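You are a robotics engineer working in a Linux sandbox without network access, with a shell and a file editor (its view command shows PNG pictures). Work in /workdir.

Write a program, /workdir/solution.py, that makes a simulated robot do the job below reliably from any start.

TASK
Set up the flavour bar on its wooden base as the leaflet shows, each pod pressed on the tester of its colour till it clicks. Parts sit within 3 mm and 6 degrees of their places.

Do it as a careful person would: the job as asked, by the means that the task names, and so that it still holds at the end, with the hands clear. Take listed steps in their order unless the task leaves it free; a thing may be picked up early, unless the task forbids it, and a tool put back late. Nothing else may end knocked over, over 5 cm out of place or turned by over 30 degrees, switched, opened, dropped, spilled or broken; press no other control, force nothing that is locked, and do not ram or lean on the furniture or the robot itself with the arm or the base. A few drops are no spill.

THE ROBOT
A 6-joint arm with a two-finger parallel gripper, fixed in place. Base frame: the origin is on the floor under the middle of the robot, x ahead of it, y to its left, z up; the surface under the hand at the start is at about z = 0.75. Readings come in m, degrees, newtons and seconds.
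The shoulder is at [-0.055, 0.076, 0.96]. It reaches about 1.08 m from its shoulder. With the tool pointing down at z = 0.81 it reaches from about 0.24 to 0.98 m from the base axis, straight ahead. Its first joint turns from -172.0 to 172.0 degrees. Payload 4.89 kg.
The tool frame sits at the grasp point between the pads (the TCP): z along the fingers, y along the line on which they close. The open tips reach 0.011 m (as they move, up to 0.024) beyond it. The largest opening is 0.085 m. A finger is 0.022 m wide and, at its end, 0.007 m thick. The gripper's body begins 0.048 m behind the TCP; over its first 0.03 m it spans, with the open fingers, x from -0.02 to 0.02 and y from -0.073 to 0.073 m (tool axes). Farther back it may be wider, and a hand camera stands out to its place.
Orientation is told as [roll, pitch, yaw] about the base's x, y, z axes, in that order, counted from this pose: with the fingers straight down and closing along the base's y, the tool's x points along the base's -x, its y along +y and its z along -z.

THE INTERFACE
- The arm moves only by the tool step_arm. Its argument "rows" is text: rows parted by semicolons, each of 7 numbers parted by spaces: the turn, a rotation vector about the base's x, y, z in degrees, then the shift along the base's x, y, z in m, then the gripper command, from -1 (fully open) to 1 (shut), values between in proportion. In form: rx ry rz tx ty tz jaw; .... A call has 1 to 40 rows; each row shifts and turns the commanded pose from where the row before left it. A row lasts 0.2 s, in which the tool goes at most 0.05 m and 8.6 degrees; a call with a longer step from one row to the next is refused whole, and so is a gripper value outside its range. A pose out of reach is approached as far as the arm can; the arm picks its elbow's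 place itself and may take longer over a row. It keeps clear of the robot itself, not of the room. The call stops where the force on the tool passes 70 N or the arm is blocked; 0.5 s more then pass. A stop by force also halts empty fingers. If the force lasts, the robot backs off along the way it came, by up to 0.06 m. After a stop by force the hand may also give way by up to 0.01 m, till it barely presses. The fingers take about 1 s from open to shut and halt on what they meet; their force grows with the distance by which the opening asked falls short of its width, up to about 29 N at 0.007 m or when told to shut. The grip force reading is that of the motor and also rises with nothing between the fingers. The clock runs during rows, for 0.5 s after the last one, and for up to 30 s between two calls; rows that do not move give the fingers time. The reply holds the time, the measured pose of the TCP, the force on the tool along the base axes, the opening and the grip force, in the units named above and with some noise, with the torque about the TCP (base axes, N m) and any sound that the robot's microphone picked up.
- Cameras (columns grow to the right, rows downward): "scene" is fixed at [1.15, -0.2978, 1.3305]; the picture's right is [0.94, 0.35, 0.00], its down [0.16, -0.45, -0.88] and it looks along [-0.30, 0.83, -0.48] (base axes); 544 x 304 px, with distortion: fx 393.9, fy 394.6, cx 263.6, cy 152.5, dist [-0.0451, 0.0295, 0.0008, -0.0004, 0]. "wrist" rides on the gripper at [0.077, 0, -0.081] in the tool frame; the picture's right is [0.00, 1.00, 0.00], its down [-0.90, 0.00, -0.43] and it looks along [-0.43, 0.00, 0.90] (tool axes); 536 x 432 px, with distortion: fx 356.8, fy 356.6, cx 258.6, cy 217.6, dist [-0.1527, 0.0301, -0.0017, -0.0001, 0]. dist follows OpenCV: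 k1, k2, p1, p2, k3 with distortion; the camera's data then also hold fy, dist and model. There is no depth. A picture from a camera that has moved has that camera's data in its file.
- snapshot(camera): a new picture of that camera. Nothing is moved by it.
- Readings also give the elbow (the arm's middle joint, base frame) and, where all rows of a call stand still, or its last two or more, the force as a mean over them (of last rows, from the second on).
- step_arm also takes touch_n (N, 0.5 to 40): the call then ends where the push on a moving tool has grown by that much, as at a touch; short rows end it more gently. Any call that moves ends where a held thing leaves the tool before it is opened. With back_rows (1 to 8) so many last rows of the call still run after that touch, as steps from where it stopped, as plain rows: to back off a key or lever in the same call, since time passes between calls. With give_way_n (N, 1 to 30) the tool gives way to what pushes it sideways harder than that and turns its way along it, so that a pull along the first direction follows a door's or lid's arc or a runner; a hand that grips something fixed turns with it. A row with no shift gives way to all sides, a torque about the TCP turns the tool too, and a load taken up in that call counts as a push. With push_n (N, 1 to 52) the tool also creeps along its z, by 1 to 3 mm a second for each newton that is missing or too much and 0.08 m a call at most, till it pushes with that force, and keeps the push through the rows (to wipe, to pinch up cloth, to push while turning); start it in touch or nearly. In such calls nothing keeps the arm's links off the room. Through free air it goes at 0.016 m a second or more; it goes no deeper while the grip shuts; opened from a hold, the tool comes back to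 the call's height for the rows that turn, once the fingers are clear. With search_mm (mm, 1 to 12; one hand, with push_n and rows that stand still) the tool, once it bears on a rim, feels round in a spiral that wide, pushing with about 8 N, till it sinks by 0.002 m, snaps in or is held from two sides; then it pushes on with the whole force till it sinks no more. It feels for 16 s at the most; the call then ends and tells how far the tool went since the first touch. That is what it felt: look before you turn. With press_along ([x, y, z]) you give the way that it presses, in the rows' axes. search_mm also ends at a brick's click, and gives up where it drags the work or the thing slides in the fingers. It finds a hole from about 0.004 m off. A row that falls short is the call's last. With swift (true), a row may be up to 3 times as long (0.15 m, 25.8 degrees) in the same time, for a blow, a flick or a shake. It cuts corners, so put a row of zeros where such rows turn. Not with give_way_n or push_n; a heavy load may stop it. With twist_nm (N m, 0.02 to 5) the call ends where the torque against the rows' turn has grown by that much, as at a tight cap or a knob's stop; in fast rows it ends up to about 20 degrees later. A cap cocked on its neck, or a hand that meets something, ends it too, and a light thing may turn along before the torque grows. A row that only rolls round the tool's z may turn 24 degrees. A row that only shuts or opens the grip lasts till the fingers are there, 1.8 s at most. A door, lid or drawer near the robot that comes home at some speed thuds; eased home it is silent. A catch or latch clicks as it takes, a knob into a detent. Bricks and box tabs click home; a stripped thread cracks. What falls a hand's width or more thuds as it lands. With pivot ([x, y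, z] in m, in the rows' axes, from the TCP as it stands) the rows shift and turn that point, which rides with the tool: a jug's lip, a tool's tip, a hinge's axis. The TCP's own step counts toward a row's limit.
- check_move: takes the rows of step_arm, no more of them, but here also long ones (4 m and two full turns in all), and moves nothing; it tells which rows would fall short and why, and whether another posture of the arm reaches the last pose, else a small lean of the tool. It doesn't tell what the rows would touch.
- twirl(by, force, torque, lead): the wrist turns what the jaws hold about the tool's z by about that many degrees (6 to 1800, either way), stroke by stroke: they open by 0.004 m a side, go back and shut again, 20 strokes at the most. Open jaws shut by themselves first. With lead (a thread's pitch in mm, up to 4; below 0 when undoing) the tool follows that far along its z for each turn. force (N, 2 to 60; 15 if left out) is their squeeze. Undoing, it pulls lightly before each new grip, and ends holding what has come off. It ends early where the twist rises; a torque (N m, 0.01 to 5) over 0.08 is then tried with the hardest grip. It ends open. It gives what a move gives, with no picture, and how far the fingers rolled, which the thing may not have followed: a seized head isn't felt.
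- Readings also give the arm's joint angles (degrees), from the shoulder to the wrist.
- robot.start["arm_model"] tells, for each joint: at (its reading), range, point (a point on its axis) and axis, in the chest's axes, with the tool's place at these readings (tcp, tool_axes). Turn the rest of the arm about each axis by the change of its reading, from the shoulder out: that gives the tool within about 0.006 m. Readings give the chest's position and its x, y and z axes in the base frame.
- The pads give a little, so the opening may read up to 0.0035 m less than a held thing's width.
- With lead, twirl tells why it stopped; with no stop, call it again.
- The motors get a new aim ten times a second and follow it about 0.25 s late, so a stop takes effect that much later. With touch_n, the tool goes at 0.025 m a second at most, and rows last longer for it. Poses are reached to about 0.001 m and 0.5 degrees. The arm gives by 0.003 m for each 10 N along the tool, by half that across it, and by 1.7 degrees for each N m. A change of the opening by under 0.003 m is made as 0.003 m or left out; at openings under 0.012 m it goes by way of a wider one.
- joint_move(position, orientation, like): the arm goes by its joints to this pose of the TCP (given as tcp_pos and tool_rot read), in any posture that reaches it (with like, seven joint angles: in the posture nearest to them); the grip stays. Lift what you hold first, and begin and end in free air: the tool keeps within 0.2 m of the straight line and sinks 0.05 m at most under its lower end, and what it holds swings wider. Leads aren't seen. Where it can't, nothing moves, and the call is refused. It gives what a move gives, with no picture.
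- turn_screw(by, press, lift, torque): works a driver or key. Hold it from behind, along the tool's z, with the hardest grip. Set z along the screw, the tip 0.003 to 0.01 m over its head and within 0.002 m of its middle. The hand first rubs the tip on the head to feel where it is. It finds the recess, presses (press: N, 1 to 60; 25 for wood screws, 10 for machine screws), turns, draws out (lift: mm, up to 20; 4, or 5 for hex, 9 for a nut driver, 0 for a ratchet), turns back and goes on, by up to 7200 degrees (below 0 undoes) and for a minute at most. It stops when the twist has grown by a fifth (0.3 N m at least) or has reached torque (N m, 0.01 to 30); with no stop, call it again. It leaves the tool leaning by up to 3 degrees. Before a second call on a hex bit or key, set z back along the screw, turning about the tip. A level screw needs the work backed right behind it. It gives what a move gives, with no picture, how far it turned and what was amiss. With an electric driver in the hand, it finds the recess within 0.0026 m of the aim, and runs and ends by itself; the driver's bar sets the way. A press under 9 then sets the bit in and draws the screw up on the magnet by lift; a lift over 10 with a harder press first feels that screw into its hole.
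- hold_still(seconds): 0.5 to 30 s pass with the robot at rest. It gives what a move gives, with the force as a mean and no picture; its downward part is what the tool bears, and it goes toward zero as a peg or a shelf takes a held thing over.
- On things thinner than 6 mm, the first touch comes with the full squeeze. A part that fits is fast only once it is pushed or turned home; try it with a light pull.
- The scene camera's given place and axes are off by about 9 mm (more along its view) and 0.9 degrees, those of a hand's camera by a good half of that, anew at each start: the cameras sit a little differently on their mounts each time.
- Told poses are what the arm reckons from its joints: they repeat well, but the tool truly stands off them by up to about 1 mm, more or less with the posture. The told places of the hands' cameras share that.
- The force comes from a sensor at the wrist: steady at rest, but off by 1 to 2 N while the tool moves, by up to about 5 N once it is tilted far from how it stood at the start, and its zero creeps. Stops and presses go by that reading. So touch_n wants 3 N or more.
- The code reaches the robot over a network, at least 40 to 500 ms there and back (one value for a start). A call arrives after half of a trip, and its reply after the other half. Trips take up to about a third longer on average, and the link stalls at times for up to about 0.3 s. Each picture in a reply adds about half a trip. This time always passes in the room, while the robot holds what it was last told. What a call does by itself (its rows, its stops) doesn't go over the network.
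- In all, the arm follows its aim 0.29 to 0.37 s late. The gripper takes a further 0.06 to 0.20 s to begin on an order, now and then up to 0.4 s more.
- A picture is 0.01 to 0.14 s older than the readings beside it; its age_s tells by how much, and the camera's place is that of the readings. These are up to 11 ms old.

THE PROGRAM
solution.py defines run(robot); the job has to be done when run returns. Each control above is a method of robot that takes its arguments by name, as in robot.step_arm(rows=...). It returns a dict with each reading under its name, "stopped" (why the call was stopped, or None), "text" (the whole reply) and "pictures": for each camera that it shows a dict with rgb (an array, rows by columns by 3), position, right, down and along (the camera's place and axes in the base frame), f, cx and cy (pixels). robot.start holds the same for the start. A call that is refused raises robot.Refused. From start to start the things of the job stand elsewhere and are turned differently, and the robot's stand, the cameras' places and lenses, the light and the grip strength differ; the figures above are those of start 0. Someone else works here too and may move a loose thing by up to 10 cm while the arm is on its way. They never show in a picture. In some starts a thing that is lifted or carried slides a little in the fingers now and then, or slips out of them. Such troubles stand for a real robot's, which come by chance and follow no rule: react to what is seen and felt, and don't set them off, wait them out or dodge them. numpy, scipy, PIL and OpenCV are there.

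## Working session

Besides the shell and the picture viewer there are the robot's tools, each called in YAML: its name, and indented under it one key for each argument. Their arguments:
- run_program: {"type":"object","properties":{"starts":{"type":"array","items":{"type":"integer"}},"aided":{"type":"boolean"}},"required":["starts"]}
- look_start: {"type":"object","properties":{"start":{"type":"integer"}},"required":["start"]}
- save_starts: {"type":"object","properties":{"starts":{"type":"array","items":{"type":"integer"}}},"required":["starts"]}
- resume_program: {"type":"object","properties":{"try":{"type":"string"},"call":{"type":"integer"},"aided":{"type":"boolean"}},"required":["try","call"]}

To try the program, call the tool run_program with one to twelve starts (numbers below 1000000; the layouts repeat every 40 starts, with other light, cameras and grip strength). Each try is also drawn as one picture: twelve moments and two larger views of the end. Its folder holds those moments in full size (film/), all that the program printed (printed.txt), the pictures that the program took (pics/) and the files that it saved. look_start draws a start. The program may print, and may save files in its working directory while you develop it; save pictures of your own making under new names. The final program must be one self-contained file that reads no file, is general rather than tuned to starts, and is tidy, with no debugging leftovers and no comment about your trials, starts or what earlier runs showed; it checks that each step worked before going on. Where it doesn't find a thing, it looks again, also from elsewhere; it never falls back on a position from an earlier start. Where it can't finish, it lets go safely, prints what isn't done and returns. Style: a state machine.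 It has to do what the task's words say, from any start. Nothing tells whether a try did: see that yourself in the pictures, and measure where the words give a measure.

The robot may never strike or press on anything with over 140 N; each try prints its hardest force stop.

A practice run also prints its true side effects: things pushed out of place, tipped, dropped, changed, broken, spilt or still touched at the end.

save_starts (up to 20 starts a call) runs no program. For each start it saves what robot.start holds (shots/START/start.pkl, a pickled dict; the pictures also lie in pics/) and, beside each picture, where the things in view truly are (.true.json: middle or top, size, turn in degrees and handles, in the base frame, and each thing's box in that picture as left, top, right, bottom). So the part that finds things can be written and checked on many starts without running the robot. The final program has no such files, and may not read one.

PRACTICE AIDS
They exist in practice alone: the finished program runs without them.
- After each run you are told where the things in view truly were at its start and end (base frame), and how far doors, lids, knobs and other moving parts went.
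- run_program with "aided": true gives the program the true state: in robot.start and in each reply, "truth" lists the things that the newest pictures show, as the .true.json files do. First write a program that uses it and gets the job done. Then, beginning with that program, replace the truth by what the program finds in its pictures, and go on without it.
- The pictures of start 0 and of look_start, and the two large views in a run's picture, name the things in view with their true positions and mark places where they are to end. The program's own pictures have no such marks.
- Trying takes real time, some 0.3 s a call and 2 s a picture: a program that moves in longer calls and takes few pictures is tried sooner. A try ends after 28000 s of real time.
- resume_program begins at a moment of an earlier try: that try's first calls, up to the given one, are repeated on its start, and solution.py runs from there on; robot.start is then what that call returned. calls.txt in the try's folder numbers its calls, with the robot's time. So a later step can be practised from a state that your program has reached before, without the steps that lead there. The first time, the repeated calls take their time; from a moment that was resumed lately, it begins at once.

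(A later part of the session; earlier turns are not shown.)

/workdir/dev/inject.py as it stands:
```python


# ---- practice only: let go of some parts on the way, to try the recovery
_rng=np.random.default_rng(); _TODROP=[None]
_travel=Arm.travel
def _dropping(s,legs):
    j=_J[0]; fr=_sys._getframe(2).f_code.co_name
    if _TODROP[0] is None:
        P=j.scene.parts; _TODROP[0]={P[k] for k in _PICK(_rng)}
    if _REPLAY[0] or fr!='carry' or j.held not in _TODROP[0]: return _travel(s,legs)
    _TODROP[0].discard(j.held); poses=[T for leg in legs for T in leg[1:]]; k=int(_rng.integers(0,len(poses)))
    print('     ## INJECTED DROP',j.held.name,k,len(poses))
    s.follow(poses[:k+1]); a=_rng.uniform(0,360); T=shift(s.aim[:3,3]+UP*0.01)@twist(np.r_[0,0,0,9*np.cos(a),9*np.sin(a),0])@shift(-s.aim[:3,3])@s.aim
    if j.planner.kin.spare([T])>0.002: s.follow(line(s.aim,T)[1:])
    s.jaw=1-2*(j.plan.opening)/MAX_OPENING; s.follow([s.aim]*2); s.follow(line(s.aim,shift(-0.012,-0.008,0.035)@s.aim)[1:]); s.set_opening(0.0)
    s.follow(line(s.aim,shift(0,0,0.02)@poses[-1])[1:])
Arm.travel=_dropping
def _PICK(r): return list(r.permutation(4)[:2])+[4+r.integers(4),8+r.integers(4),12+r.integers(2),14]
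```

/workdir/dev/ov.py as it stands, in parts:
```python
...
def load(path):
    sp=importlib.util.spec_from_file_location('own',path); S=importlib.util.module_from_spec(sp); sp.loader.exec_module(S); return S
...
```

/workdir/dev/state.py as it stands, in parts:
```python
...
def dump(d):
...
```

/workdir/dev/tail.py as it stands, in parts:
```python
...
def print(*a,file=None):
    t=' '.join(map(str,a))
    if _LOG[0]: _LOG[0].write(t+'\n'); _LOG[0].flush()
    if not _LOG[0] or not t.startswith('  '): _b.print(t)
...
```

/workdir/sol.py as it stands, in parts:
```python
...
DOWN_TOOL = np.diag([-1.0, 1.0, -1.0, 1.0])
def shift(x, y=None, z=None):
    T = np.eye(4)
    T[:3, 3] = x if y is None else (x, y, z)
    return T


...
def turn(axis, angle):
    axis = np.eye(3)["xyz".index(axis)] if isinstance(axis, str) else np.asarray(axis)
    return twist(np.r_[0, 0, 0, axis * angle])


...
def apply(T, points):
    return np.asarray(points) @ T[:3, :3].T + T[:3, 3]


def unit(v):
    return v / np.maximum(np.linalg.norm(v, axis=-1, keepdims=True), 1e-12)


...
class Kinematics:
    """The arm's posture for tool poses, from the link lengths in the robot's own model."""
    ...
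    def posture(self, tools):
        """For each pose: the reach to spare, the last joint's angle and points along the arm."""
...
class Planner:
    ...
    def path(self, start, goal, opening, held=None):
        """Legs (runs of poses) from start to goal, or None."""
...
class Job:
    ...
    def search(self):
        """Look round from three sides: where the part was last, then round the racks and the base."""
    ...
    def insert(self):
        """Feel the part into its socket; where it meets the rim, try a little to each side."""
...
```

```bash
cd /workdir; export OMP_NUM_THREADS=1; cat > /tmp/a.py <<'E'
import sys,re,pickle;sys.path.insert(0,'/workdir')
from sol import *
np.set_printoptions(suppress=True,precision=0,linewidth=200)
def feats(kin,P):
    sp,roll,ch,rad=kin.posture(P); wrist,kn,fe=ch[:,2],ch[:,4],ch[:,7]
    cam=P@np.array([0.08,0,-0.095,1]); body=P@np.array([0,0,-0.1,1])
    fore=ch[:,7:]
    d=lambda p:np.linalg.norm(fore-p[:,None,:3],axis=-1).min(1)
    left=unit(kn-fe); w2=np.degrees(np.arccos((P[:,:3,2]*left).sum(1)))
    fold=np.degrees(np.arccos((unit(wrist-kn)*unit(ch[:,-1]-fe)).sum(1)))
    return np.c_[np.hypot(*ch[:,:9,:2].transpose(2,0,1)).min(1)*1e3,kn[:,2]*1e3,d(cam)*1e3,d(body)*1e3,d(wrist)*1e3,w2,fold,np.linalg.norm(fe-kin.shoulder,axis=1)*1e3]
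F=[];G=[];why=Counter()
for s in (5,9):
    start,out=pickle.load(open(f'runs/018_start{s}/checks.pkl','rb')); kin=Kinematics(start)
    for P,t in out:
        m=re.search(r'\(row (\d+): ([^;]*)',t); f=feats(kin,P)
        if m:
            why[m[2]]+=1; k=int(m[1])-1
            if k>3: F.append(np.r_[f[k],'body' in m[2]]); G+=list(f[3:k])
        else: G+=list(f[3:])
F=np.array(F);G=np.array(G);print(why,len(G));print('ok min',G.min(0),'max',G.max(0))
print(F[np.argsort(F[:,0])][::max(1,len(F)//45)])
pickle.dump((F,G),open('/tmp/fg.pkl','wb'))
E
python3 /tmp/a.py
```

```text
Counter({"the arm would meet the robot's body": 31}) 23058
ok min [191. 876.  35. 107. 140.  17.  21. 252.] max [ 849. 1284.  331.  291.  167.  162.  180.  815.]
[[ 282.  896.  149.  112.  153.  158.   46.  293.    1.]
 [ 289. 1162.  152.  126.  167.  148.  138.  367.    1.]
 [ 325. 1099.  115.  123.  167.  150.  127.  374.    1.]
 [ 326. 1064.  168.  122.  167.  151.  107.  318.    1.]
 [ 330.  910.  149.  117.  158.  155.   58.  319.    1.]
 [ 345. 1032.  131.  123.  167.  150.   94.  372.    1.]
 [ 396. 1133.  112.  123.  167.  150.  145.  439.    1.]
 [ 399.  927.  154.  109.  155.  162.   51.  388.    1.]
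 [ 408. 1135.  112.  123.  167.  150.  173.  419.    1.]
 [ 411. 1087.  150.  125.  167.  149.  124.  429.    1.]
 [ 420. 1027.  137.  124.  167.  149.  122.  407.    1.]
 [ 431.  907.  124.  119.  158.  153.   57.  396.    1.]
 [ 438. 1166.  108.  118.  167.  154.  178.  463.    1.]
 [ 447. 1081.   94.  117.  167.  155.  152.  462.    1.]
 [ 475. 1084.  128.  122.  167.  151.  131.  483.    1.]
 [ 504.  999.   92.  117.  167.  155.  162.  512.    1.]
 [ 515.  996.  177.  120.  167.  152.  138.  536.    1.]
 [ 524.  938.  110.  122.  167.  151.  112.  513.    1.]
 [ 531.  929.  107.  116.  167.  156.   77.  525.    1.]
 [ 559. 1052.  162.  125.  167.  149.  131.  563.    1.]
 [ 562. 1065.  130.  124.  167.  149.  155.  594.    1.]
 [ 578.  971.  171.  121.  167.  151.  112.  553.    1.]
 [ 584. 1053.  147.  124.  167.  150.  164.  574.    1.]
 [ 591.  909.  176.  122.  167.  151.  116.  580.    1.]
 [ 594. 1061.  146.  125.  167.  148.  105.  605.    1.]
 [ 604.  940.  139.  122.  163.  151.   66.  558.    1.]
 [ 612. 1044.  152.  125.  167.  149.  175.  603.    1.]
 [ 618.  951.  105.  117.  167.  155.   86.  581.    1.]
 [ 620. 1079.  117.  121.  167.  151.  166.  627.    1.]
 [ 620. 1130.  173.  123.  167.  150.  148.  629.    1.]
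 [ 674. 1136.  136.  125.  167.  148.  173.  679.    1.]]
```

```bash
cd /workdir; export OMP_NUM_THREADS=1; cat >> /tmp/a.py <<'E'
A=[];B=[]
for s in (5,9):
    start,out=pickle.load(open(f'runs/018_start{s}/checks.pkl','rb')); kin=Kinematics(start)
    for P,t in out:
        m=re.search(r'\(row (\d+): ([^;]*)',t); f=feats(kin,P); roll=kin.posture(P)[1]; k=int(m[1])-1 if m else len(P)
        if m: B.append((roll[k],f[k,5]))
        A+=[(roll[i],f[i,5]) for i in range(3,k) if f[i,5]>140]
A=np.array(A);B=np.array(B)
for r in range(-180,180,30):
    a=A[(A[:,0]>=r)&(A[:,0]<r+30),1]; b=B[(B[:,0]>=r)&(B[:,0]<r+30),1]; print('#',r,a.max(initial=0).round(),np.sort(b))
start,out=pickle.load(open(f'runs/018_start5/checks.pkl','rb')); kin=Kinematics(start)
for r,z,t in ((.42,.77,30),(.42,.9,35),(.42,1.02,55),(.5,.77,55),(.5,.9,75),(.5,1.02,90),(.58,.77,75),(.58,.9,85),(.66,.9,95)):
    T=shift(*apply(turn('z',35),(r,0,z)))@turn(apply(turn('z',35),(0,-1,0)),t)@turn('z',35)@DOWN_TOOL; sp,_,ch,rad=kin.posture(T[None]); print('#',r,z,t,sp*1e3,((ch[0,:,2]-rad).min()*1e3).round(),feats(kin,T[None]))
import glob
for d in sorted(glob.glob('runs/014*')):
    Q=np.array([o['joint angles'] for n,k,o in pickle.load(open(d+'/rec.pkl','rb')) if 'joint angles' in o]); print('#',d,Q[Q[:,5]>140][:,5:].tolist()[:3])
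E
python3 /tmp/a.py | grep '#'
```

```text
# -180 161.0 [158. 162.]
# -150 155.0 [148. 149. 149. 150. 151. 155.]
# -120 154.0 [150. 150. 150. 151. 155. 156.]
# -90 162.0 [155. 155.]
# -60 160.0 []
# -30 161.0 []
# 0 162.0 []
# 30 155.0 [148. 148. 149. 149. 149. 150. 151. 151. 151. 153. 154.]
# 60 150.0 [150. 151. 151.]
# 90 156.0 [152.]
# 120 162.0 []
# 150 162.0 []
# 0.42 0.77 30 [-122.] 857.0 [[184. 933. 204. 237. 152.  78.  44. 128.]]
# 0.42 0.9 35 [-113.] 966.0 [[ 167. 1045.  208.  240.  167.   75.   92.  137.]]
# 0.42 1.02 55 [-117.] 996.0 [[ 107. 1084.  232.  260.  167.   59.  106.  133.]]
# 0.5 0.77 55 [-47.] 739.0 [[215. 829. 220. 229. 135.  71.   3. 203.]]
# 0.5 0.9 75 [-78.] 769.0 [[205. 867. 230. 222. 137.  62.  15. 172.]]
# 0.5 1.02 90 [-81.] 820.0 [[224. 920. 240. 227. 137.  60.  13. 169.]]
# 0.58 0.77 75 [78.] 638.0 [[298. 736. 223. 216. 136.  71.   9. 328.]]
# 0.58 0.9 85 [36.] 722.0 [[308. 822. 227. 217. 136.  70.  10. 286.]]
# 0.66 0.9 95 [149.] 679.0 [[413. 779. 224. 212. 135.  74.   7. 399.]]
# runs/014_start2 []
# runs/014_start25 []
# runs/014_start32 [[143.0, -69.1], [142.9, -69.6], [142.9, -69.6]]
# runs/014_start38 [[156.4, 125.7], [156.3, 125.6], [153.8, 120.0]]
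# runs/014_start6 [[143.3, -72.0], [143.3, -71.9], [142.9, -72.2]]
# runs/014_start8 []
```

```bash
cd /workdir; ls; wc -l src/*.py; cat build.sh; ps aux | grep python | head
```

```text
build.sh
dev
pics
runs
shots
sol.py
solution.py
src
start0
v
  285 src/p1_model.py
  295 src/p2_plan.py
  428 src/p3a_vision.py
  229 src/p3x_finder.py
  164 src/p4_scene.py
   81 src/p5_arm.py
  555 src/p6_job.py
 2037 total
#!/bin/bash
cd /workdir; cat src/p*.py > sol.py; cp sol.py solution.py
[ -n "$1" ] && cat dev/tail.py >> solution.py
[ "$1" = inject ] && cat dev/inject.py >> solution.py
exit 0
agent     7003  0.0  0.0   4320  2652 ?        S    18:29   0:00 grep python
```

```bash
cd /workdir; cat src/p1_model.py
```

```text
"""Set up the flavour bar: plates, testers, pods, posts and header, in the leaflet's order.

The hand camera is first calibrated on the holes of the wooden base. Every thing is then
kept as a few boxes whose pose is fitted to the pictures; grasps and paths are planned
against these boxes. A state machine (Job) takes each part from look to check.
Lengths are in metres and angles in degrees; a pose is a 4 x 4 matrix.
"""
import itertools
from collections import Counter, namedtuple

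import cv2
import numpy as np
from scipy.optimize import least_squares
from scipy.spatial.transform import Rotation

# ------------------------------------------------------------------ poses

UP = np.array([0.0, 0.0, 1.0])
DOWN_TOOL = np.diag([-1.0, 1.0, -1.0, 1.0])


def shift(x, y=None, z=None):
    T = np.eye(4)
    T[:3, 3] = x if y is None else (x, y, z)
    return T


def twist(v):
    """The pose made of a shift v[:3] and a rotation vector v[3:]."""
    T = shift(v[:3])
    T[:3, :3] = cv2.Rodrigues(np.radians(np.asarray(v[3:], float)))[0]
    return T


def untwist(T):
    return np.r_[T[:3, 3], Rotation.from_matrix(T[:3, :3]).as_rotvec(degrees=True)]


def turn(axis, angle):
    axis = np.eye(3)["xyz".index(axis)] if isinstance(axis, str) else np.asarray(axis)
    return twist(np.r_[0, 0, 0, axis * angle])


def inv(T):
    U = np.eye(4)
    U[:3, :3] = T[:3, :3].T
    U[:3, 3] = -U[:3, :3] @ T[:3, 3]
    return U


def rigid(T):
    """The pose without the rounding errors that pile up in its axes."""
    U = T.copy()
    u, _, vt = np.linalg.svd(T[:3, :3])
    U[:3, :3] = u @ vt
    return U


def apply(T, points):
    return np.asarray(points) @ T[:3, :3].T + T[:3, 3]


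def unit(v):
    return v / np.maximum(np.linalg.norm(v, axis=-1, keepdims=True), 1e-12)


def apart(A, B):
    """The distance and the angle between two poses."""
    v = untwist(inv(A) @ B)
    return np.linalg.norm(v[:3]), np.linalg.norm(v[3:])


def heading(direction):
    return np.degrees(np.arctan2(direction[1], direction[0]))


def tilt_of(direction):
    """The angle between a direction and straight up."""
    return np.degrees(np.arccos(np.clip(direction[2], -1, 1)))


# ------------------------------------------------------------------ the kit

TABLE_Z = 0.75
MAT = 0.003
HOLDERS = ("base", "tester rack", "plate rack")
FLAVOURS = ("tobacco", "menthol", "vanilla", "cherry")  # the leaflet's order, from the left

Box = namedtuple("Box", "centre size look radius")
Socket = namedtuple("Socket", "kind x y z depth mouth")  # z is the height of its mouth


def box(centre, size, look, radius=0.0):
    return Box(np.array(centre) / 1000, np.array(size) / 1000, look, radius / 1000)


def sockets(kind, xs, y, depth, mouth, z=0):
    return [Socket(kind, x / 1000, y / 1000, z / 1000, depth / 1000, (mouth[0] / 1000, mouth[1] / 1000))
            for x in xs]


# The kit's sizes, in millimetres.
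BASE_ROW, RACK_ROW = (-78, -26, 26, 78), (-69, -23, 23, 69)
SHAPES = {
    "base": [box((0, 0, -12), (230, 110, 24), "wood")],
    "tester rack": [box((0, -1.9, -9), (189.5, 129.6, 18), "grey")],
    "plate rack": [box((0, 4.5, -9), (189.6, 152, 18), "grey")],
    "plate": [box((0, 0, 0), (39.8, 3.7, 44), "flavour", 0.3)],
    "tester": [box((0, 0, 0), (23.8, 12.9, 78), "flavour", 2.8)],
    "pod": [box((0, 0, -1.75), (23.8, 12.8, 16.5), "flavour", 1.6),
            box((0, 0, 12), (19.8, 8.9, 11), "black", 2.8),
            box((0, 0, -13.5), (18, 7.6, 8), "black", 0.3)],
    "post": [box((0, 0, 0), (17.9, 14, 155), "grey", 0.5)],
    "header": [box((0, 0, 0), (170, 3.8, 60), "white", 0.3)],
}
SOCKETS = {
    "base": sockets("plate", BASE_ROW, -40, 12, (41.2, 5))
    + sockets("tester", BASE_ROW, -2, 17, (25.2, 14.2))
    + sockets("post", (-88, 88), 38.2, 19, (19.2, 15.2))
    + sockets("header", (0,), 38.2, 40, (171, 5), z=136),
    "tester rack": sockets("tester", RACK_ROW, 30, 14, (25.8, 14.8))
    + sockets("pod", RACK_ROW, -37, 8, (19.6, 9.6)),
    "plate rack": sockets("plate", RACK_ROW, -51.5, 13, (41.7, 5.2))
    + sockets("post", (-45, 45), -0.3, 14, (19.9, 15.9))
    + sockets("header", (0,), 58.7, 13, (171.7, 5.2)),
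    "tester": sockets("pod", (0,), 0, 8, (19, 9.3), z=39),
}


class Thing:
    """A part or a holder. Its pose is kept relative to what carries it."""

    def __init__(self, kind, flavour=None):
        self.kind, self.flavour = kind, flavour
        self.name = f"{flavour} {kind}" if flavour else kind
        self.boxes = [b._replace(look=flavour or b.look) if b.look == "flavour" else b
                      for b in SHAPES.get(kind, [])]
        self.sockets = SOCKETS.get(kind, [])
        self.size = 2 * np.max([abs(b.centre) + b.size / 2 for b in self.boxes] + [np.zeros(3)], 0)
        self.holder = self.socket = self.local = None

    @property
    def known(self):
        return self.local is not None and (self.holder is None or self.holder.known)

    @property
    def pose(self):
        return self.local if self.holder is None else self.holder.pose @ self.local

    @pose.setter
    def pose(self, T):
        self.local = rigid(T if self.holder is None else inv(self.holder.pose) @ T)

    def put(self, local, holder=None, socket=None):
        self.local, self.holder, self.socket = None if local is None else rigid(local), holder, socket

    def seat(self, socket):
        """The pose, in the holder's frame, of this part when it is home in a socket."""
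        return shift(socket.x, socket.y, socket.z - socket.depth + self.size[2] / 2)

    @property
    def root(self):
        return self if self.holder is None else self.holder.root

    def rides_on(self, other):
        return self is other or (self.holder is not None and self.holder.rides_on(other))

    def solids(self, T=None):
        T = self.pose if T is None else T
        return [(T @ shift(b.centre), b.size / 2) for b in self.boxes]

    def lowest(self, T=None):
        """The height of its lowest corner."""
        return min(P[2, 3] - abs(P[2, :3]) @ half for P, half in self.solids(T))


# ------------------------------------------------------------------ the robot's body

MAX_OPENING = 0.085
CAMERA_AT = np.array([0.077, 0.0, -0.081])
CAMERA_ALONG = unit(np.array([-0.43, 0.0, 0.903]))


def tip_reach(opening):
    """How far the fingertips stand beyond the TCP; they swing forward as they shut."""
    return np.sqrt(0.05715 ** 2 - (opening / 2 - 0.0055) ** 2) - 0.0325


def hand_solids(opening):
    """The hand as boxes in the tool frame: eight for the fingers, then the body."""
    w, e = opening / 2, tip_reach(opening)
    spans = []
    for x, y0, y1, z0, z1 in ((0.011, w, w + 0.008, e - 0.016, e),
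                              (0.011, w, w + 0.013, e - 0.038, e - 0.016),
                              (0.0195, w, w + 0.028, e - 0.05, e - 0.038),
                              (0.0195, min(w, 0.012), w + 0.035, e - 0.066, e - 0.05)):
        spans += [(-x, x, y0, y1, z0, z1), (-x, x, -y1, -y0, z0, z1)]
    half_span = 0.062 + 0.012 * opening / MAX_OPENING
    spans += [(-0.02, 0.02, -half_span, half_span, -0.095, -0.042),
              (-0.039, 0.039, -0.039, 0.039, -0.15, -0.062),
              (0.03, 0.108, -0.028, 0.028, -0.125, -0.06)]
    spans = np.array(spans).reshape(-1, 3, 2)
    return [(shift(s.mean(1)), (s[:, 1] - s[:, 0]) / 2) for s in spans]


def stack(solids):
    if not solids:
        return np.zeros((0, 4, 4)), np.zeros((0, 3))
    return np.array([s[0] for s in solids]), np.array([s[1] for s in solids])


def box_gap(A, a_half, B, b_half, far=0.04):
    """The least gap between any box of one set and any of another (separating axes)."""
    if not len(A) or not len(B):
        return far
    extent_a = np.einsum("nij,nj->ni", abs(A[:, :3, :3]), a_half)
    extent_b = np.einsum("nij,nj->ni", abs(B[:, :3, :3]), b_half)
    rough = abs(A[:, None, :3, 3] - B[None, :, :3, 3]) - extent_a[:, None] - extent_b[None]
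    i, j = np.nonzero(rough.max(-1) < far)
    if not len(i):
        return far
    Ra, Rb = A[i, :3, :3].transpose(0, 2, 1), B[j, :3, :3].transpose(0, 2, 1)
    crossed = np.cross(Ra[:, :, None], Rb[:, None]).reshape(-1, 9, 3)
    axes = unit(np.concatenate([Ra, Rb, crossed], 1))
    gaps = (abs(axes @ (A[i, :3, 3] - B[j, :3, 3])[..., None])
            - abs(axes @ A[i, :3, :3]) @ a_half[i][..., None]
            - abs(axes @ B[j, :3, :3]) @ b_half[j][..., None])
    return min(far, gaps.max(1).min())


class Kinematics:
    """The arm's posture for tool poses, from the link lengths in the robot's own model."""

    def __init__(self, start):
        model, chest = start["arm_model"], np.array(start["chest position"])
        points, axes = np.array(model["point"]) + chest, np.array(model["axis"])
        tcp = np.array(model["tcp"]) + chest

        def across(v, axis):
            return np.linalg.norm(np.cross(v, axis))

        self.shoulder = points[0]
        self.upper = across(points[3] - points[1], axes[1])
        self.fore = across(points[4] - points[3], axes[1])
        self.tool = abs((tcp - points[5]) @ axes[6])
        wrist = tcp - self.tool * axes[6]
        self.side = (wrist - self.shoulder) @ axes[1]
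        self.link = across(wrist - points[4], axes[1])
        self.roll_limit = model["range"][6][1] - 4

    def posture(self, tools):
        """For each pose: the reach to spare, the last joint's angle and points along the arm."""
        z = tools[:, :3, 2]
        wrist = tools[:, :3, 3] - self.tool * z
        w = wrist - self.shoulder
        radius = np.maximum(np.hypot(w[:, 0], w[:, 1]), self.side + 1e-3)
        q = np.arctan2(w[:, 1], w[:, 0]) - np.arcsin(self.side / radius)
        left = np.stack([-np.sin(q), np.cos(q), 0 * q], -1)
        across = np.cross(z, left)
        link = unit(across)
        knuckle = wrist - self.link * link
        forearm_end = knuckle - self.side * left
        span = forearm_end - self.shoulder
        d = np.linalg.norm(span, axis=1)
        spare = np.minimum(self.upper + self.fore - d, d - 0.25)
        spare = np.where(np.linalg.norm(across, axis=1) > 0.3, spare, -1.0)
        x = -tools[:, :3, 0]
        roll = np.degrees(np.arctan2(-(np.cross(x, link) * z).sum(1), (x * link).sum(1)))
        along = (d ** 2 + self.upper ** 2 - self.fore ** 2) / (2 * d)
        rise = np.sqrt(np.maximum(self.upper ** 2 - along ** 2, 0))
        elbow = self.shoulder + unit(span) * along[:, None] + np.cross(unit(span), left) * rise[:, None]
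        chain = [wrist + 0.08 * z, wrist + 0.04 * z, wrist, knuckle + 0.05 * link, knuckle,
                 knuckle - 0.045 * link, knuckle - 0.07 * left, forearm_end, forearm_end - 0.03 * left]
        chain += [forearm_end + (elbow - forearm_end) * k for k in np.arange(0.15, 1, 0.14)]
        radii = np.array([0.045] * 2 + [0.055] * 7 + [0.045] * 7)
        return spare, roll, np.stack(chain, 1), radii

    def spare(self, tools):
        """The least reach to spare along a run of poses; below zero it can't be followed."""
        spare, roll, _, _ = self.posture(np.asarray(tools))
        if abs(roll).max() > self.roll_limit or abs(np.diff(roll)).max(initial=0) > 90:
            return -1.0
        return spare.min()
```

```bash
cd /workdir; cat src/p2_plan.py
```

```text
# ------------------------------------------------------------------ planning

Grasp = namedtuple("Grasp", "cost local width lean")  # local: the tool in the part's frame
Plan = namedtuple("Plan", "grasp opening goal cost")


class Goal(namedtuple("Goal", "holder socket local depth cost")):
    """A place for a part: in a socket, depth deep, or lying on the holder (the table if None)."""

    @property
    def pose(self):
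        return self.local if self.holder is None else self.holder.pose @ self.local


HOVER = 0.011
STAND_OFF = 0.022
DRAG = 0.025
LEAST_OPENING = 0.0125
GRIP_DEPTH = {"plate": 0.02, "tester": 0.026, "pod": 0.0135, "post": 0.03, "header": 0.018}


def line(A, B, step=0.012):
    """Poses on the straight way from A to B, both included."""
    d = B[:3, 3] - A[:3, 3]
    spin = untwist(B @ inv(A))[3:]
    n = int(max(1, np.ceil(np.linalg.norm(d) / step), np.ceil(np.linalg.norm(spin) / 5)))
    return [shift(A[:3, 3] + d * k / n) @ twist(np.r_[0, 0, 0, spin * k / n]) @ shift(-A[:3, 3]) @ A
            for k in range(n + 1)]


def to_coords(T):
    """A tool pose as position, tilt and yaw; the yaw is unwrapped to suit the last joint."""
    z = T[:3, 2]
    tilt = unit(np.cross(-UP, z)) * tilt_of(-z)
    level = twist(np.r_[0, 0, 0, -tilt]) @ T @ DOWN_TOOL
    ahead = np.degrees(np.arctan2(T[1, 3], T[0, 3])) - 8
    yaw = ahead + (np.degrees(np.arctan2(level[1, 0], level[0, 0])) - ahead + 180) % 360 - 180
    return np.r_[T[:3, 3], tilt[:2], yaw]


def from_coords(c):
    return twist(np.r_[c[:5], 0]) @ turn("z", c[5]) @ DOWN_TOOL


def stride(a, b, step=0.04, angle=8.0):
    """How many steps the way between two sets of coordinates takes."""
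    return max(np.linalg.norm(b[:3] - a[:3]) / step,
               (np.linalg.norm(b[3:5] - a[3:5]) + abs(b[5] - a[5])) / angle)


def sweep(a, b, step=0.04, angle=8.0):
    n = int(max(1, np.ceil(stride(a, b, step, angle))))
    return [from_coords(a + (b - a) * k / n) for k in range(n + 1)]


def leaning(part, lean):
    """The part's pose when it is tipped within the play of its socket."""
    foot = shift(0, 0, -part.size[2] / 2 + 0.006)
    return part.pose @ foot @ twist(np.r_[0, 0, 0, lean]) @ inv(foot)


def way_out(tool):
    """The direction in which the open hand comes to a part and leaves it."""
    return UP if abs(tool[2, 1]) < 0.5 else -tool[:3, 2]


def grasps(part):
    """All ways to take the part as it stands or lies."""
    R = part.pose[:3, :3]
    vertical = int(abs(R[2]).argmax())
    up = np.eye(3)[vertical] * np.sign(R[2, vertical])
    stands = vertical == 2
    pad = np.stack(np.meshgrid(np.linspace(-0.01, 0.01, 6), np.arange(0.001, 0.037, 0.002)), -1)
    found = []
    for closing in {0, 1, 2} - {vertical}:
        width = part.size[closing]
        in_a_row = part.kind == "plate" and closing == 0 and part.socket is not None
        if width > 0.07 or in_a_row:
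            continue
        lengthwise = 3 - vertical - closing
        along = np.eye(3)[lengthwise]
        face = part.boxes[-1] if closing == 2 else part.boxes[0]
        length, height = face.size[lengthwise], face.size[vertical]
        room = length / 2 - (0.008 if stands else 0.001)
        offsets = np.linspace(-room, room, 15 if length > 0.1 else 5) if room > 0.005 else [0.0]
        flat = height < 0.005
        if stands:
            depth = GRIP_DEPTH[part.kind]
        else:
            depth = min(0.02, (height + part.size[vertical]) / 2 - 0.001 * (not flat))
        thin_side = closing == 1 and part.kind in ("tester", "pod", "post")
        leans = (0, -2, 2, -4, 4) if part.socket is not None and closing == 1 else (0,)
        for pitch, offset in itertools.product(range(-70, 71, 5 if length > 0.1 else 10), offsets):
            pitch = pitch + (0 if stands or abs(pitch) < 25 else 5 * np.sign(pitch))
            s, c = np.sin(np.radians(pitch)), np.cos(np.radians(pitch))
            z = s * along - c * up
            sink = depth - 0.011 * abs(s) * (not stands or part.kind == "pod")
            bite = min(sink, height / 2) if not stands else sink / 2
            tip = face.centre + up * (height / 2 - sink) + along * (offset + min(bite * s / c, 0.012 * s, key=abs))
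            tip[closing] = 0.0
            points = tip + pad[..., :1] * (c * along + s * up) - pad[..., 1:] * z - face.centre
            area = ((abs(points @ along) < length / 2) & (abs(points @ up) < height / 2)).sum() * 7.3
            most = min(length, 0.022) * min(depth, height) * 1e6
            if area < 0.3 * most and not flat:
                continue
            for side, lean in itertools.product((1, -1), leans):
                y = np.eye(3)[closing] * side
                G = shift(tip - z * tip_reach(width))
                G[:3, :3] = np.c_[np.cross(y, z), y, z]
                cost = (12 * abs(offset) + 1.5 * max(0, 1 - area / most) + 0.25 * abs(lean)
                        + 1.0 * thin_side + 0.5 * (closing == 2))
                found.append(Grasp(cost, G, width, tuple(along * lean)))
    return found


class Planner:
    """Chooses grasps, views and paths that the arm can reach and that touch nothing."""

    def __init__(self, kinematics, things):
        self.kin, self.things = kinematics, things

    def obstacles(self, without=()):
        return stack([s for t in self.things if t.known and not any(t.rides_on(w) for w in without)
                      for s in t.solids()])

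    def gap(self, tools, opening, obstacles, load=(), floor=TABLE_Z + MAT):
        """The least clearance of hand, load and arm along a run of tool poses."""
        tools = np.asarray(tools)
        local, half = stack(hand_solids(opening) + list(load))
        boxes = tools[:, None] @ local
        low = boxes[..., 2, 3] - (abs(boxes[..., 2, :3]) * half).sum(-1)
        low[:, 8:11] -= 0.02
        low[:, :4] += TABLE_Z + MAT - floor
        gap = min(low.min() - TABLE_Z - MAT,
                  box_gap(boxes.reshape(-1, 4, 4), np.tile(half, (len(tools), 1)), *obstacles))
        _, _, chain, radii = self.kin.posture(tools)
        gap = min(gap, (chain[..., 2] - radii).min() - TABLE_Z - 0.05)
        B, b_half = obstacles
        if len(B):
            inside = np.einsum("pkmi,mij->pkmj", chain[:, :, None] - B[:, :3, 3], B[:, :3, :3])
            distance = np.linalg.norm(np.maximum(abs(inside) - b_half, 0), axis=-1)
            gap = min(gap, (distance - radii[:, None]).min())
        return gap

    def path(self, start, goal, opening, held=None):
        """Legs (runs of poses) from start to goal, or None."""
        obstacles = self.obstacles([held] if held else [])
        load = held.solids(held.local) if held else ()
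        a, b = to_coords(start), to_coords(goal)
        ends = [self.gap([T], opening, obstacles, load) for T in (start, goal)]
        if ends[1] < -0.001:
            return None
        reach = min(self.kin.spare([start]), self.kin.spare([goal]), 0.003) - 0.0005
        tried = {}

        def free(p, q):
            key = (p.tobytes(), q.tobytes())
            if key not in tried:
                tools = np.array(sweep(p, q, 0.012, 4))
                need = np.full(len(tools), 0.02)
                for end, room in zip((start, goal), ends):
                    away = np.linalg.norm(tools[:, :3, 3] - end[:3, 3], axis=1)
                    need = np.minimum(need, room - 0.002 + 0.25 * np.maximum(away - 0.04, 0))
                levels = np.floor(need / 0.003).astype(int)
                tried[key] = self.kin.spare(tools) > reach and all(
                    self.gap(tools[levels == k], opening, obstacles, load) > need[levels == k].min()
                    for k in np.unique(levels))
            return tried[key]

        def vias(c):
            inward = -unit(np.r_[c[:2] - self.kin.shoulder[:2], 0])
            moves = [UP * rise + inward * back
                     for rise in (0.02, 0.05, 0.09, 0.14, 0.2) for back in (0, 0.03, 0.08, 0.16)]
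            moves += [inward * back + np.cross(UP, inward) * aside + UP * rise
                      for back in (0.08, 0.2) for aside in (-0.08, 0, 0.08) for rise in (0, 0.03, 0.1)]
            return [c] + [c + np.r_[m, 0, 0, 0] for m in moves]

        def length(route):
            return sum(stride(p, q) + 2 * (p is not q) for p, q in zip(route, route[1:]))

        firsts = [p for p in vias(a) if p is a or self.kin.spare([from_coords(p)]) > reach]
        lasts = [q for q in vias(b) if q is b or self.kin.spare([from_coords(q)]) > reach]
        routes = sorted(([a, p, q, b] for p in firsts for q in lasts), key=length)
        for raised in (False, True):
            for route in routes:
                if raised:
                    middle = (route[1] + route[2]) / 2
                    middle[:2] *= 0.55 / np.linalg.norm(middle[:2])
                    middle[2] = 1.1
                    route = route[:2] + [middle] + route[2:]
                legs = [(p, q) for p, q in zip(route, route[1:]) if p is not q]
                if all(free(*leg) for leg in [legs[0], legs[-1]] + legs[1:-1]):
                    return [sweep(*leg) for leg in legs]
        return None

    def views(self, target, distance, opening, held, yaws, pitches):
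        """Tool poses, in order of merit, from which the hand camera sees a point."""
        obstacles = self.obstacles([held] if held else [])
        load = held.solids(held.local) if held else ()
        ahead = np.degrees(np.arctan2(target[1], target[0]))
        for more, pitch, yaw in itertools.product((0, 0.04, 0.08, 0.14), pitches, yaws):
            T = turn("z", ahead + yaw) @ turn("y", pitch) @ DOWN_TOOL
            ray = unit(CAMERA_ALONG + (0.12, 0, 0))
            T[:3, 3] = target - T[:3, :3] @ (CAMERA_AT + ray * (distance + more))
            if self.kin.spare([T]) > 0.01 and self.gap([T], opening, obstacles, load) > 0.025:
                yield T

    def stand_off(self, part, T, tool, opening):
        """How far the open hand must back away to be well clear of the part at pose T."""
        local, half = stack(hand_solids(opening)[:2])
        out = way_out(tool)
        tips = tool @ local
        nearest = (tips[:, :3, 3] @ out - (abs(out @ tips[:, :3, :3]) * half).sum(-1)).min()
        return T[:3, 3] @ out + abs(out @ T[:3, :3]) @ part.size / 2 - nearest + STAND_OFF

    def handling(self, part, T, grasp, opening, depth, obstacles):
        """The clearance and the spare reach of the hand at a part, down to it and up from it."""
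        tool = T @ grasp.local
        out = way_out(tool)
        away = shift(out * self.stand_off(part, T, tool, opening)) @ tool
        lifted = shift((T[:3, 2] if depth else UP) * (depth + HOVER + 0.004)) @ tool
        spare = self.kin.spare([tool, away, lifted])
        if spare < 0.001:
            return -1.0, spare
        floor = min(part.lowest(T), TABLE_Z + MAT) - 0.004
        run = line(tool, away)
        palm, palm_half = stack(hand_solids(opening)[6:])
        return min(self.gap(run, opening, obstacles, floor=floor),
                   self.gap(line(tool, lifted), grasp.width, obstacles, floor=floor),
                   box_gap(tool @ palm[2:], palm_half[2:], *stack(part.solids(T)))), spare

    def plan(self, part, goals, barred=()):
        """The best grasp with which the part can be taken and set at one of the goals."""
        obstacles = self.obstacles([part])
        depth = part.socket.depth if part.socket else 0.0
        usable = [g for g in grasps(part)
                  if not any(np.less(apart(g.local, b.local), (0.006, 15)).all() for b in barred)]
        if not usable or not goals:
            return None
        leans = {lean: leaning(part, lean) for lean in {g.lean for g in usable}}
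        local = np.array([g.local for g in usable])

        def posture_cost(tools):
            spare, roll, _, _ = self.kin.posture(tools)
            tilt = np.degrees(np.arccos(np.clip(-tools[:, 2, 2], -1, 1)))
            cost = (tilt / 45) ** 2 + 0.01 * tilt + 0.3 * (roll / 150) ** 4
            return np.where((spare < 0.001) | (abs(roll) > self.kin.roll_limit - 4) | (tilt > 95), np.inf, cost)

        taking = [g.cost for g in usable] + posture_cost(np.array([leans[g.lean] for g in usable]) @ local)
        costs = np.array([taking + posture_cost(goal.pose @ local) + goal.cost for goal in goals])
        best, best_cost, picks = None, np.inf, {}
        for j, k in zip(*np.unravel_index(np.argsort(costs, axis=None), costs.shape)):
            if costs[j, k] >= best_cost:
                break
            grasp, goal = usable[k], goals[j]
            for margin in (0.012, 0.006):
                opening = max(grasp.width + margin, LEAST_OPENING)
                if (k, margin) not in picks:
                    picks[k, margin] = self.handling(part, leans[grasp.lean], grasp, opening, depth, obstacles)
                gap, spare = picks[k, margin]
                if gap > 0.001:
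                    gap, spare = np.minimum((gap, spare), self.handling(
                        part, goal.pose, grasp, opening, goal.depth, obstacles))
                cost = (costs[j, k] + 0.4 * (margin < 0.01) + 400 * max(0, 0.005 - gap)
                        + 200 * max(0, 0.01 - spare))
                if gap > 0.001 and cost < best_cost:
                    best, best_cost = Plan(grasp, opening, goal, cost), cost
        return best

    def pushing(self, part, spot, axis, travel):
        """A pose of the shut fingertips on a spot of the part, free to go on by travel."""
        obstacles = self.obstacles([part])
        inward = unit(np.r_[spot[:2] - self.kin.shoulder[:2], 0])
        upright = turn(unit(np.cross(UP, axis)), tilt_of(axis))
        own_yaw = np.degrees(np.arctan2(part.pose[1, 0], part.pose[0, 0]))
        ahead = np.degrees(np.arctan2(spot[1], spot[0]))
        yaws = sorted(own_yaw + np.arange(0, 360, 45), key=lambda a: (a - own_yaw) % 90 * 9 + abs((a - ahead + 180) % 360 - 180))
        for tilt, yaw in itertools.product((0, 4, 8, 15), yaws):
            T = shift(spot) @ turn(np.cross(inward, UP), tilt) @ upright @ turn("z", yaw) @ DOWN_TOOL
            T = T @ shift(0, 0, -tip_reach(0))
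            run = line(shift(axis * STAND_OFF / 2) @ T, T) + line(T, shift(travel) @ T)
            if self.kin.spare(run) > 0.004 and self.gap(run, 0.0, obstacles, floor=TABLE_Z - MAT) > 0.002:
                return T
        return None

    def drags(self, part):
        """Level shifts that take a lying part away from its neighbours, the best first."""
        obstacles = self.obstacles([part])

        def room(move):
            return box_gap(*stack(part.solids(shift(move + UP * MAT) @ part.pose)), *obstacles)

        moves = [apply(turn("z", a), (DRAG, 0, 0)) for a in range(0, 360, 15)]
        free = [m for m in moves if min(room(m * k) for k in (0.15, 0.3, 0.6)) > room(0 * m) - 0.0005]
        return sorted(free, key=lambda m: -room(m))
```

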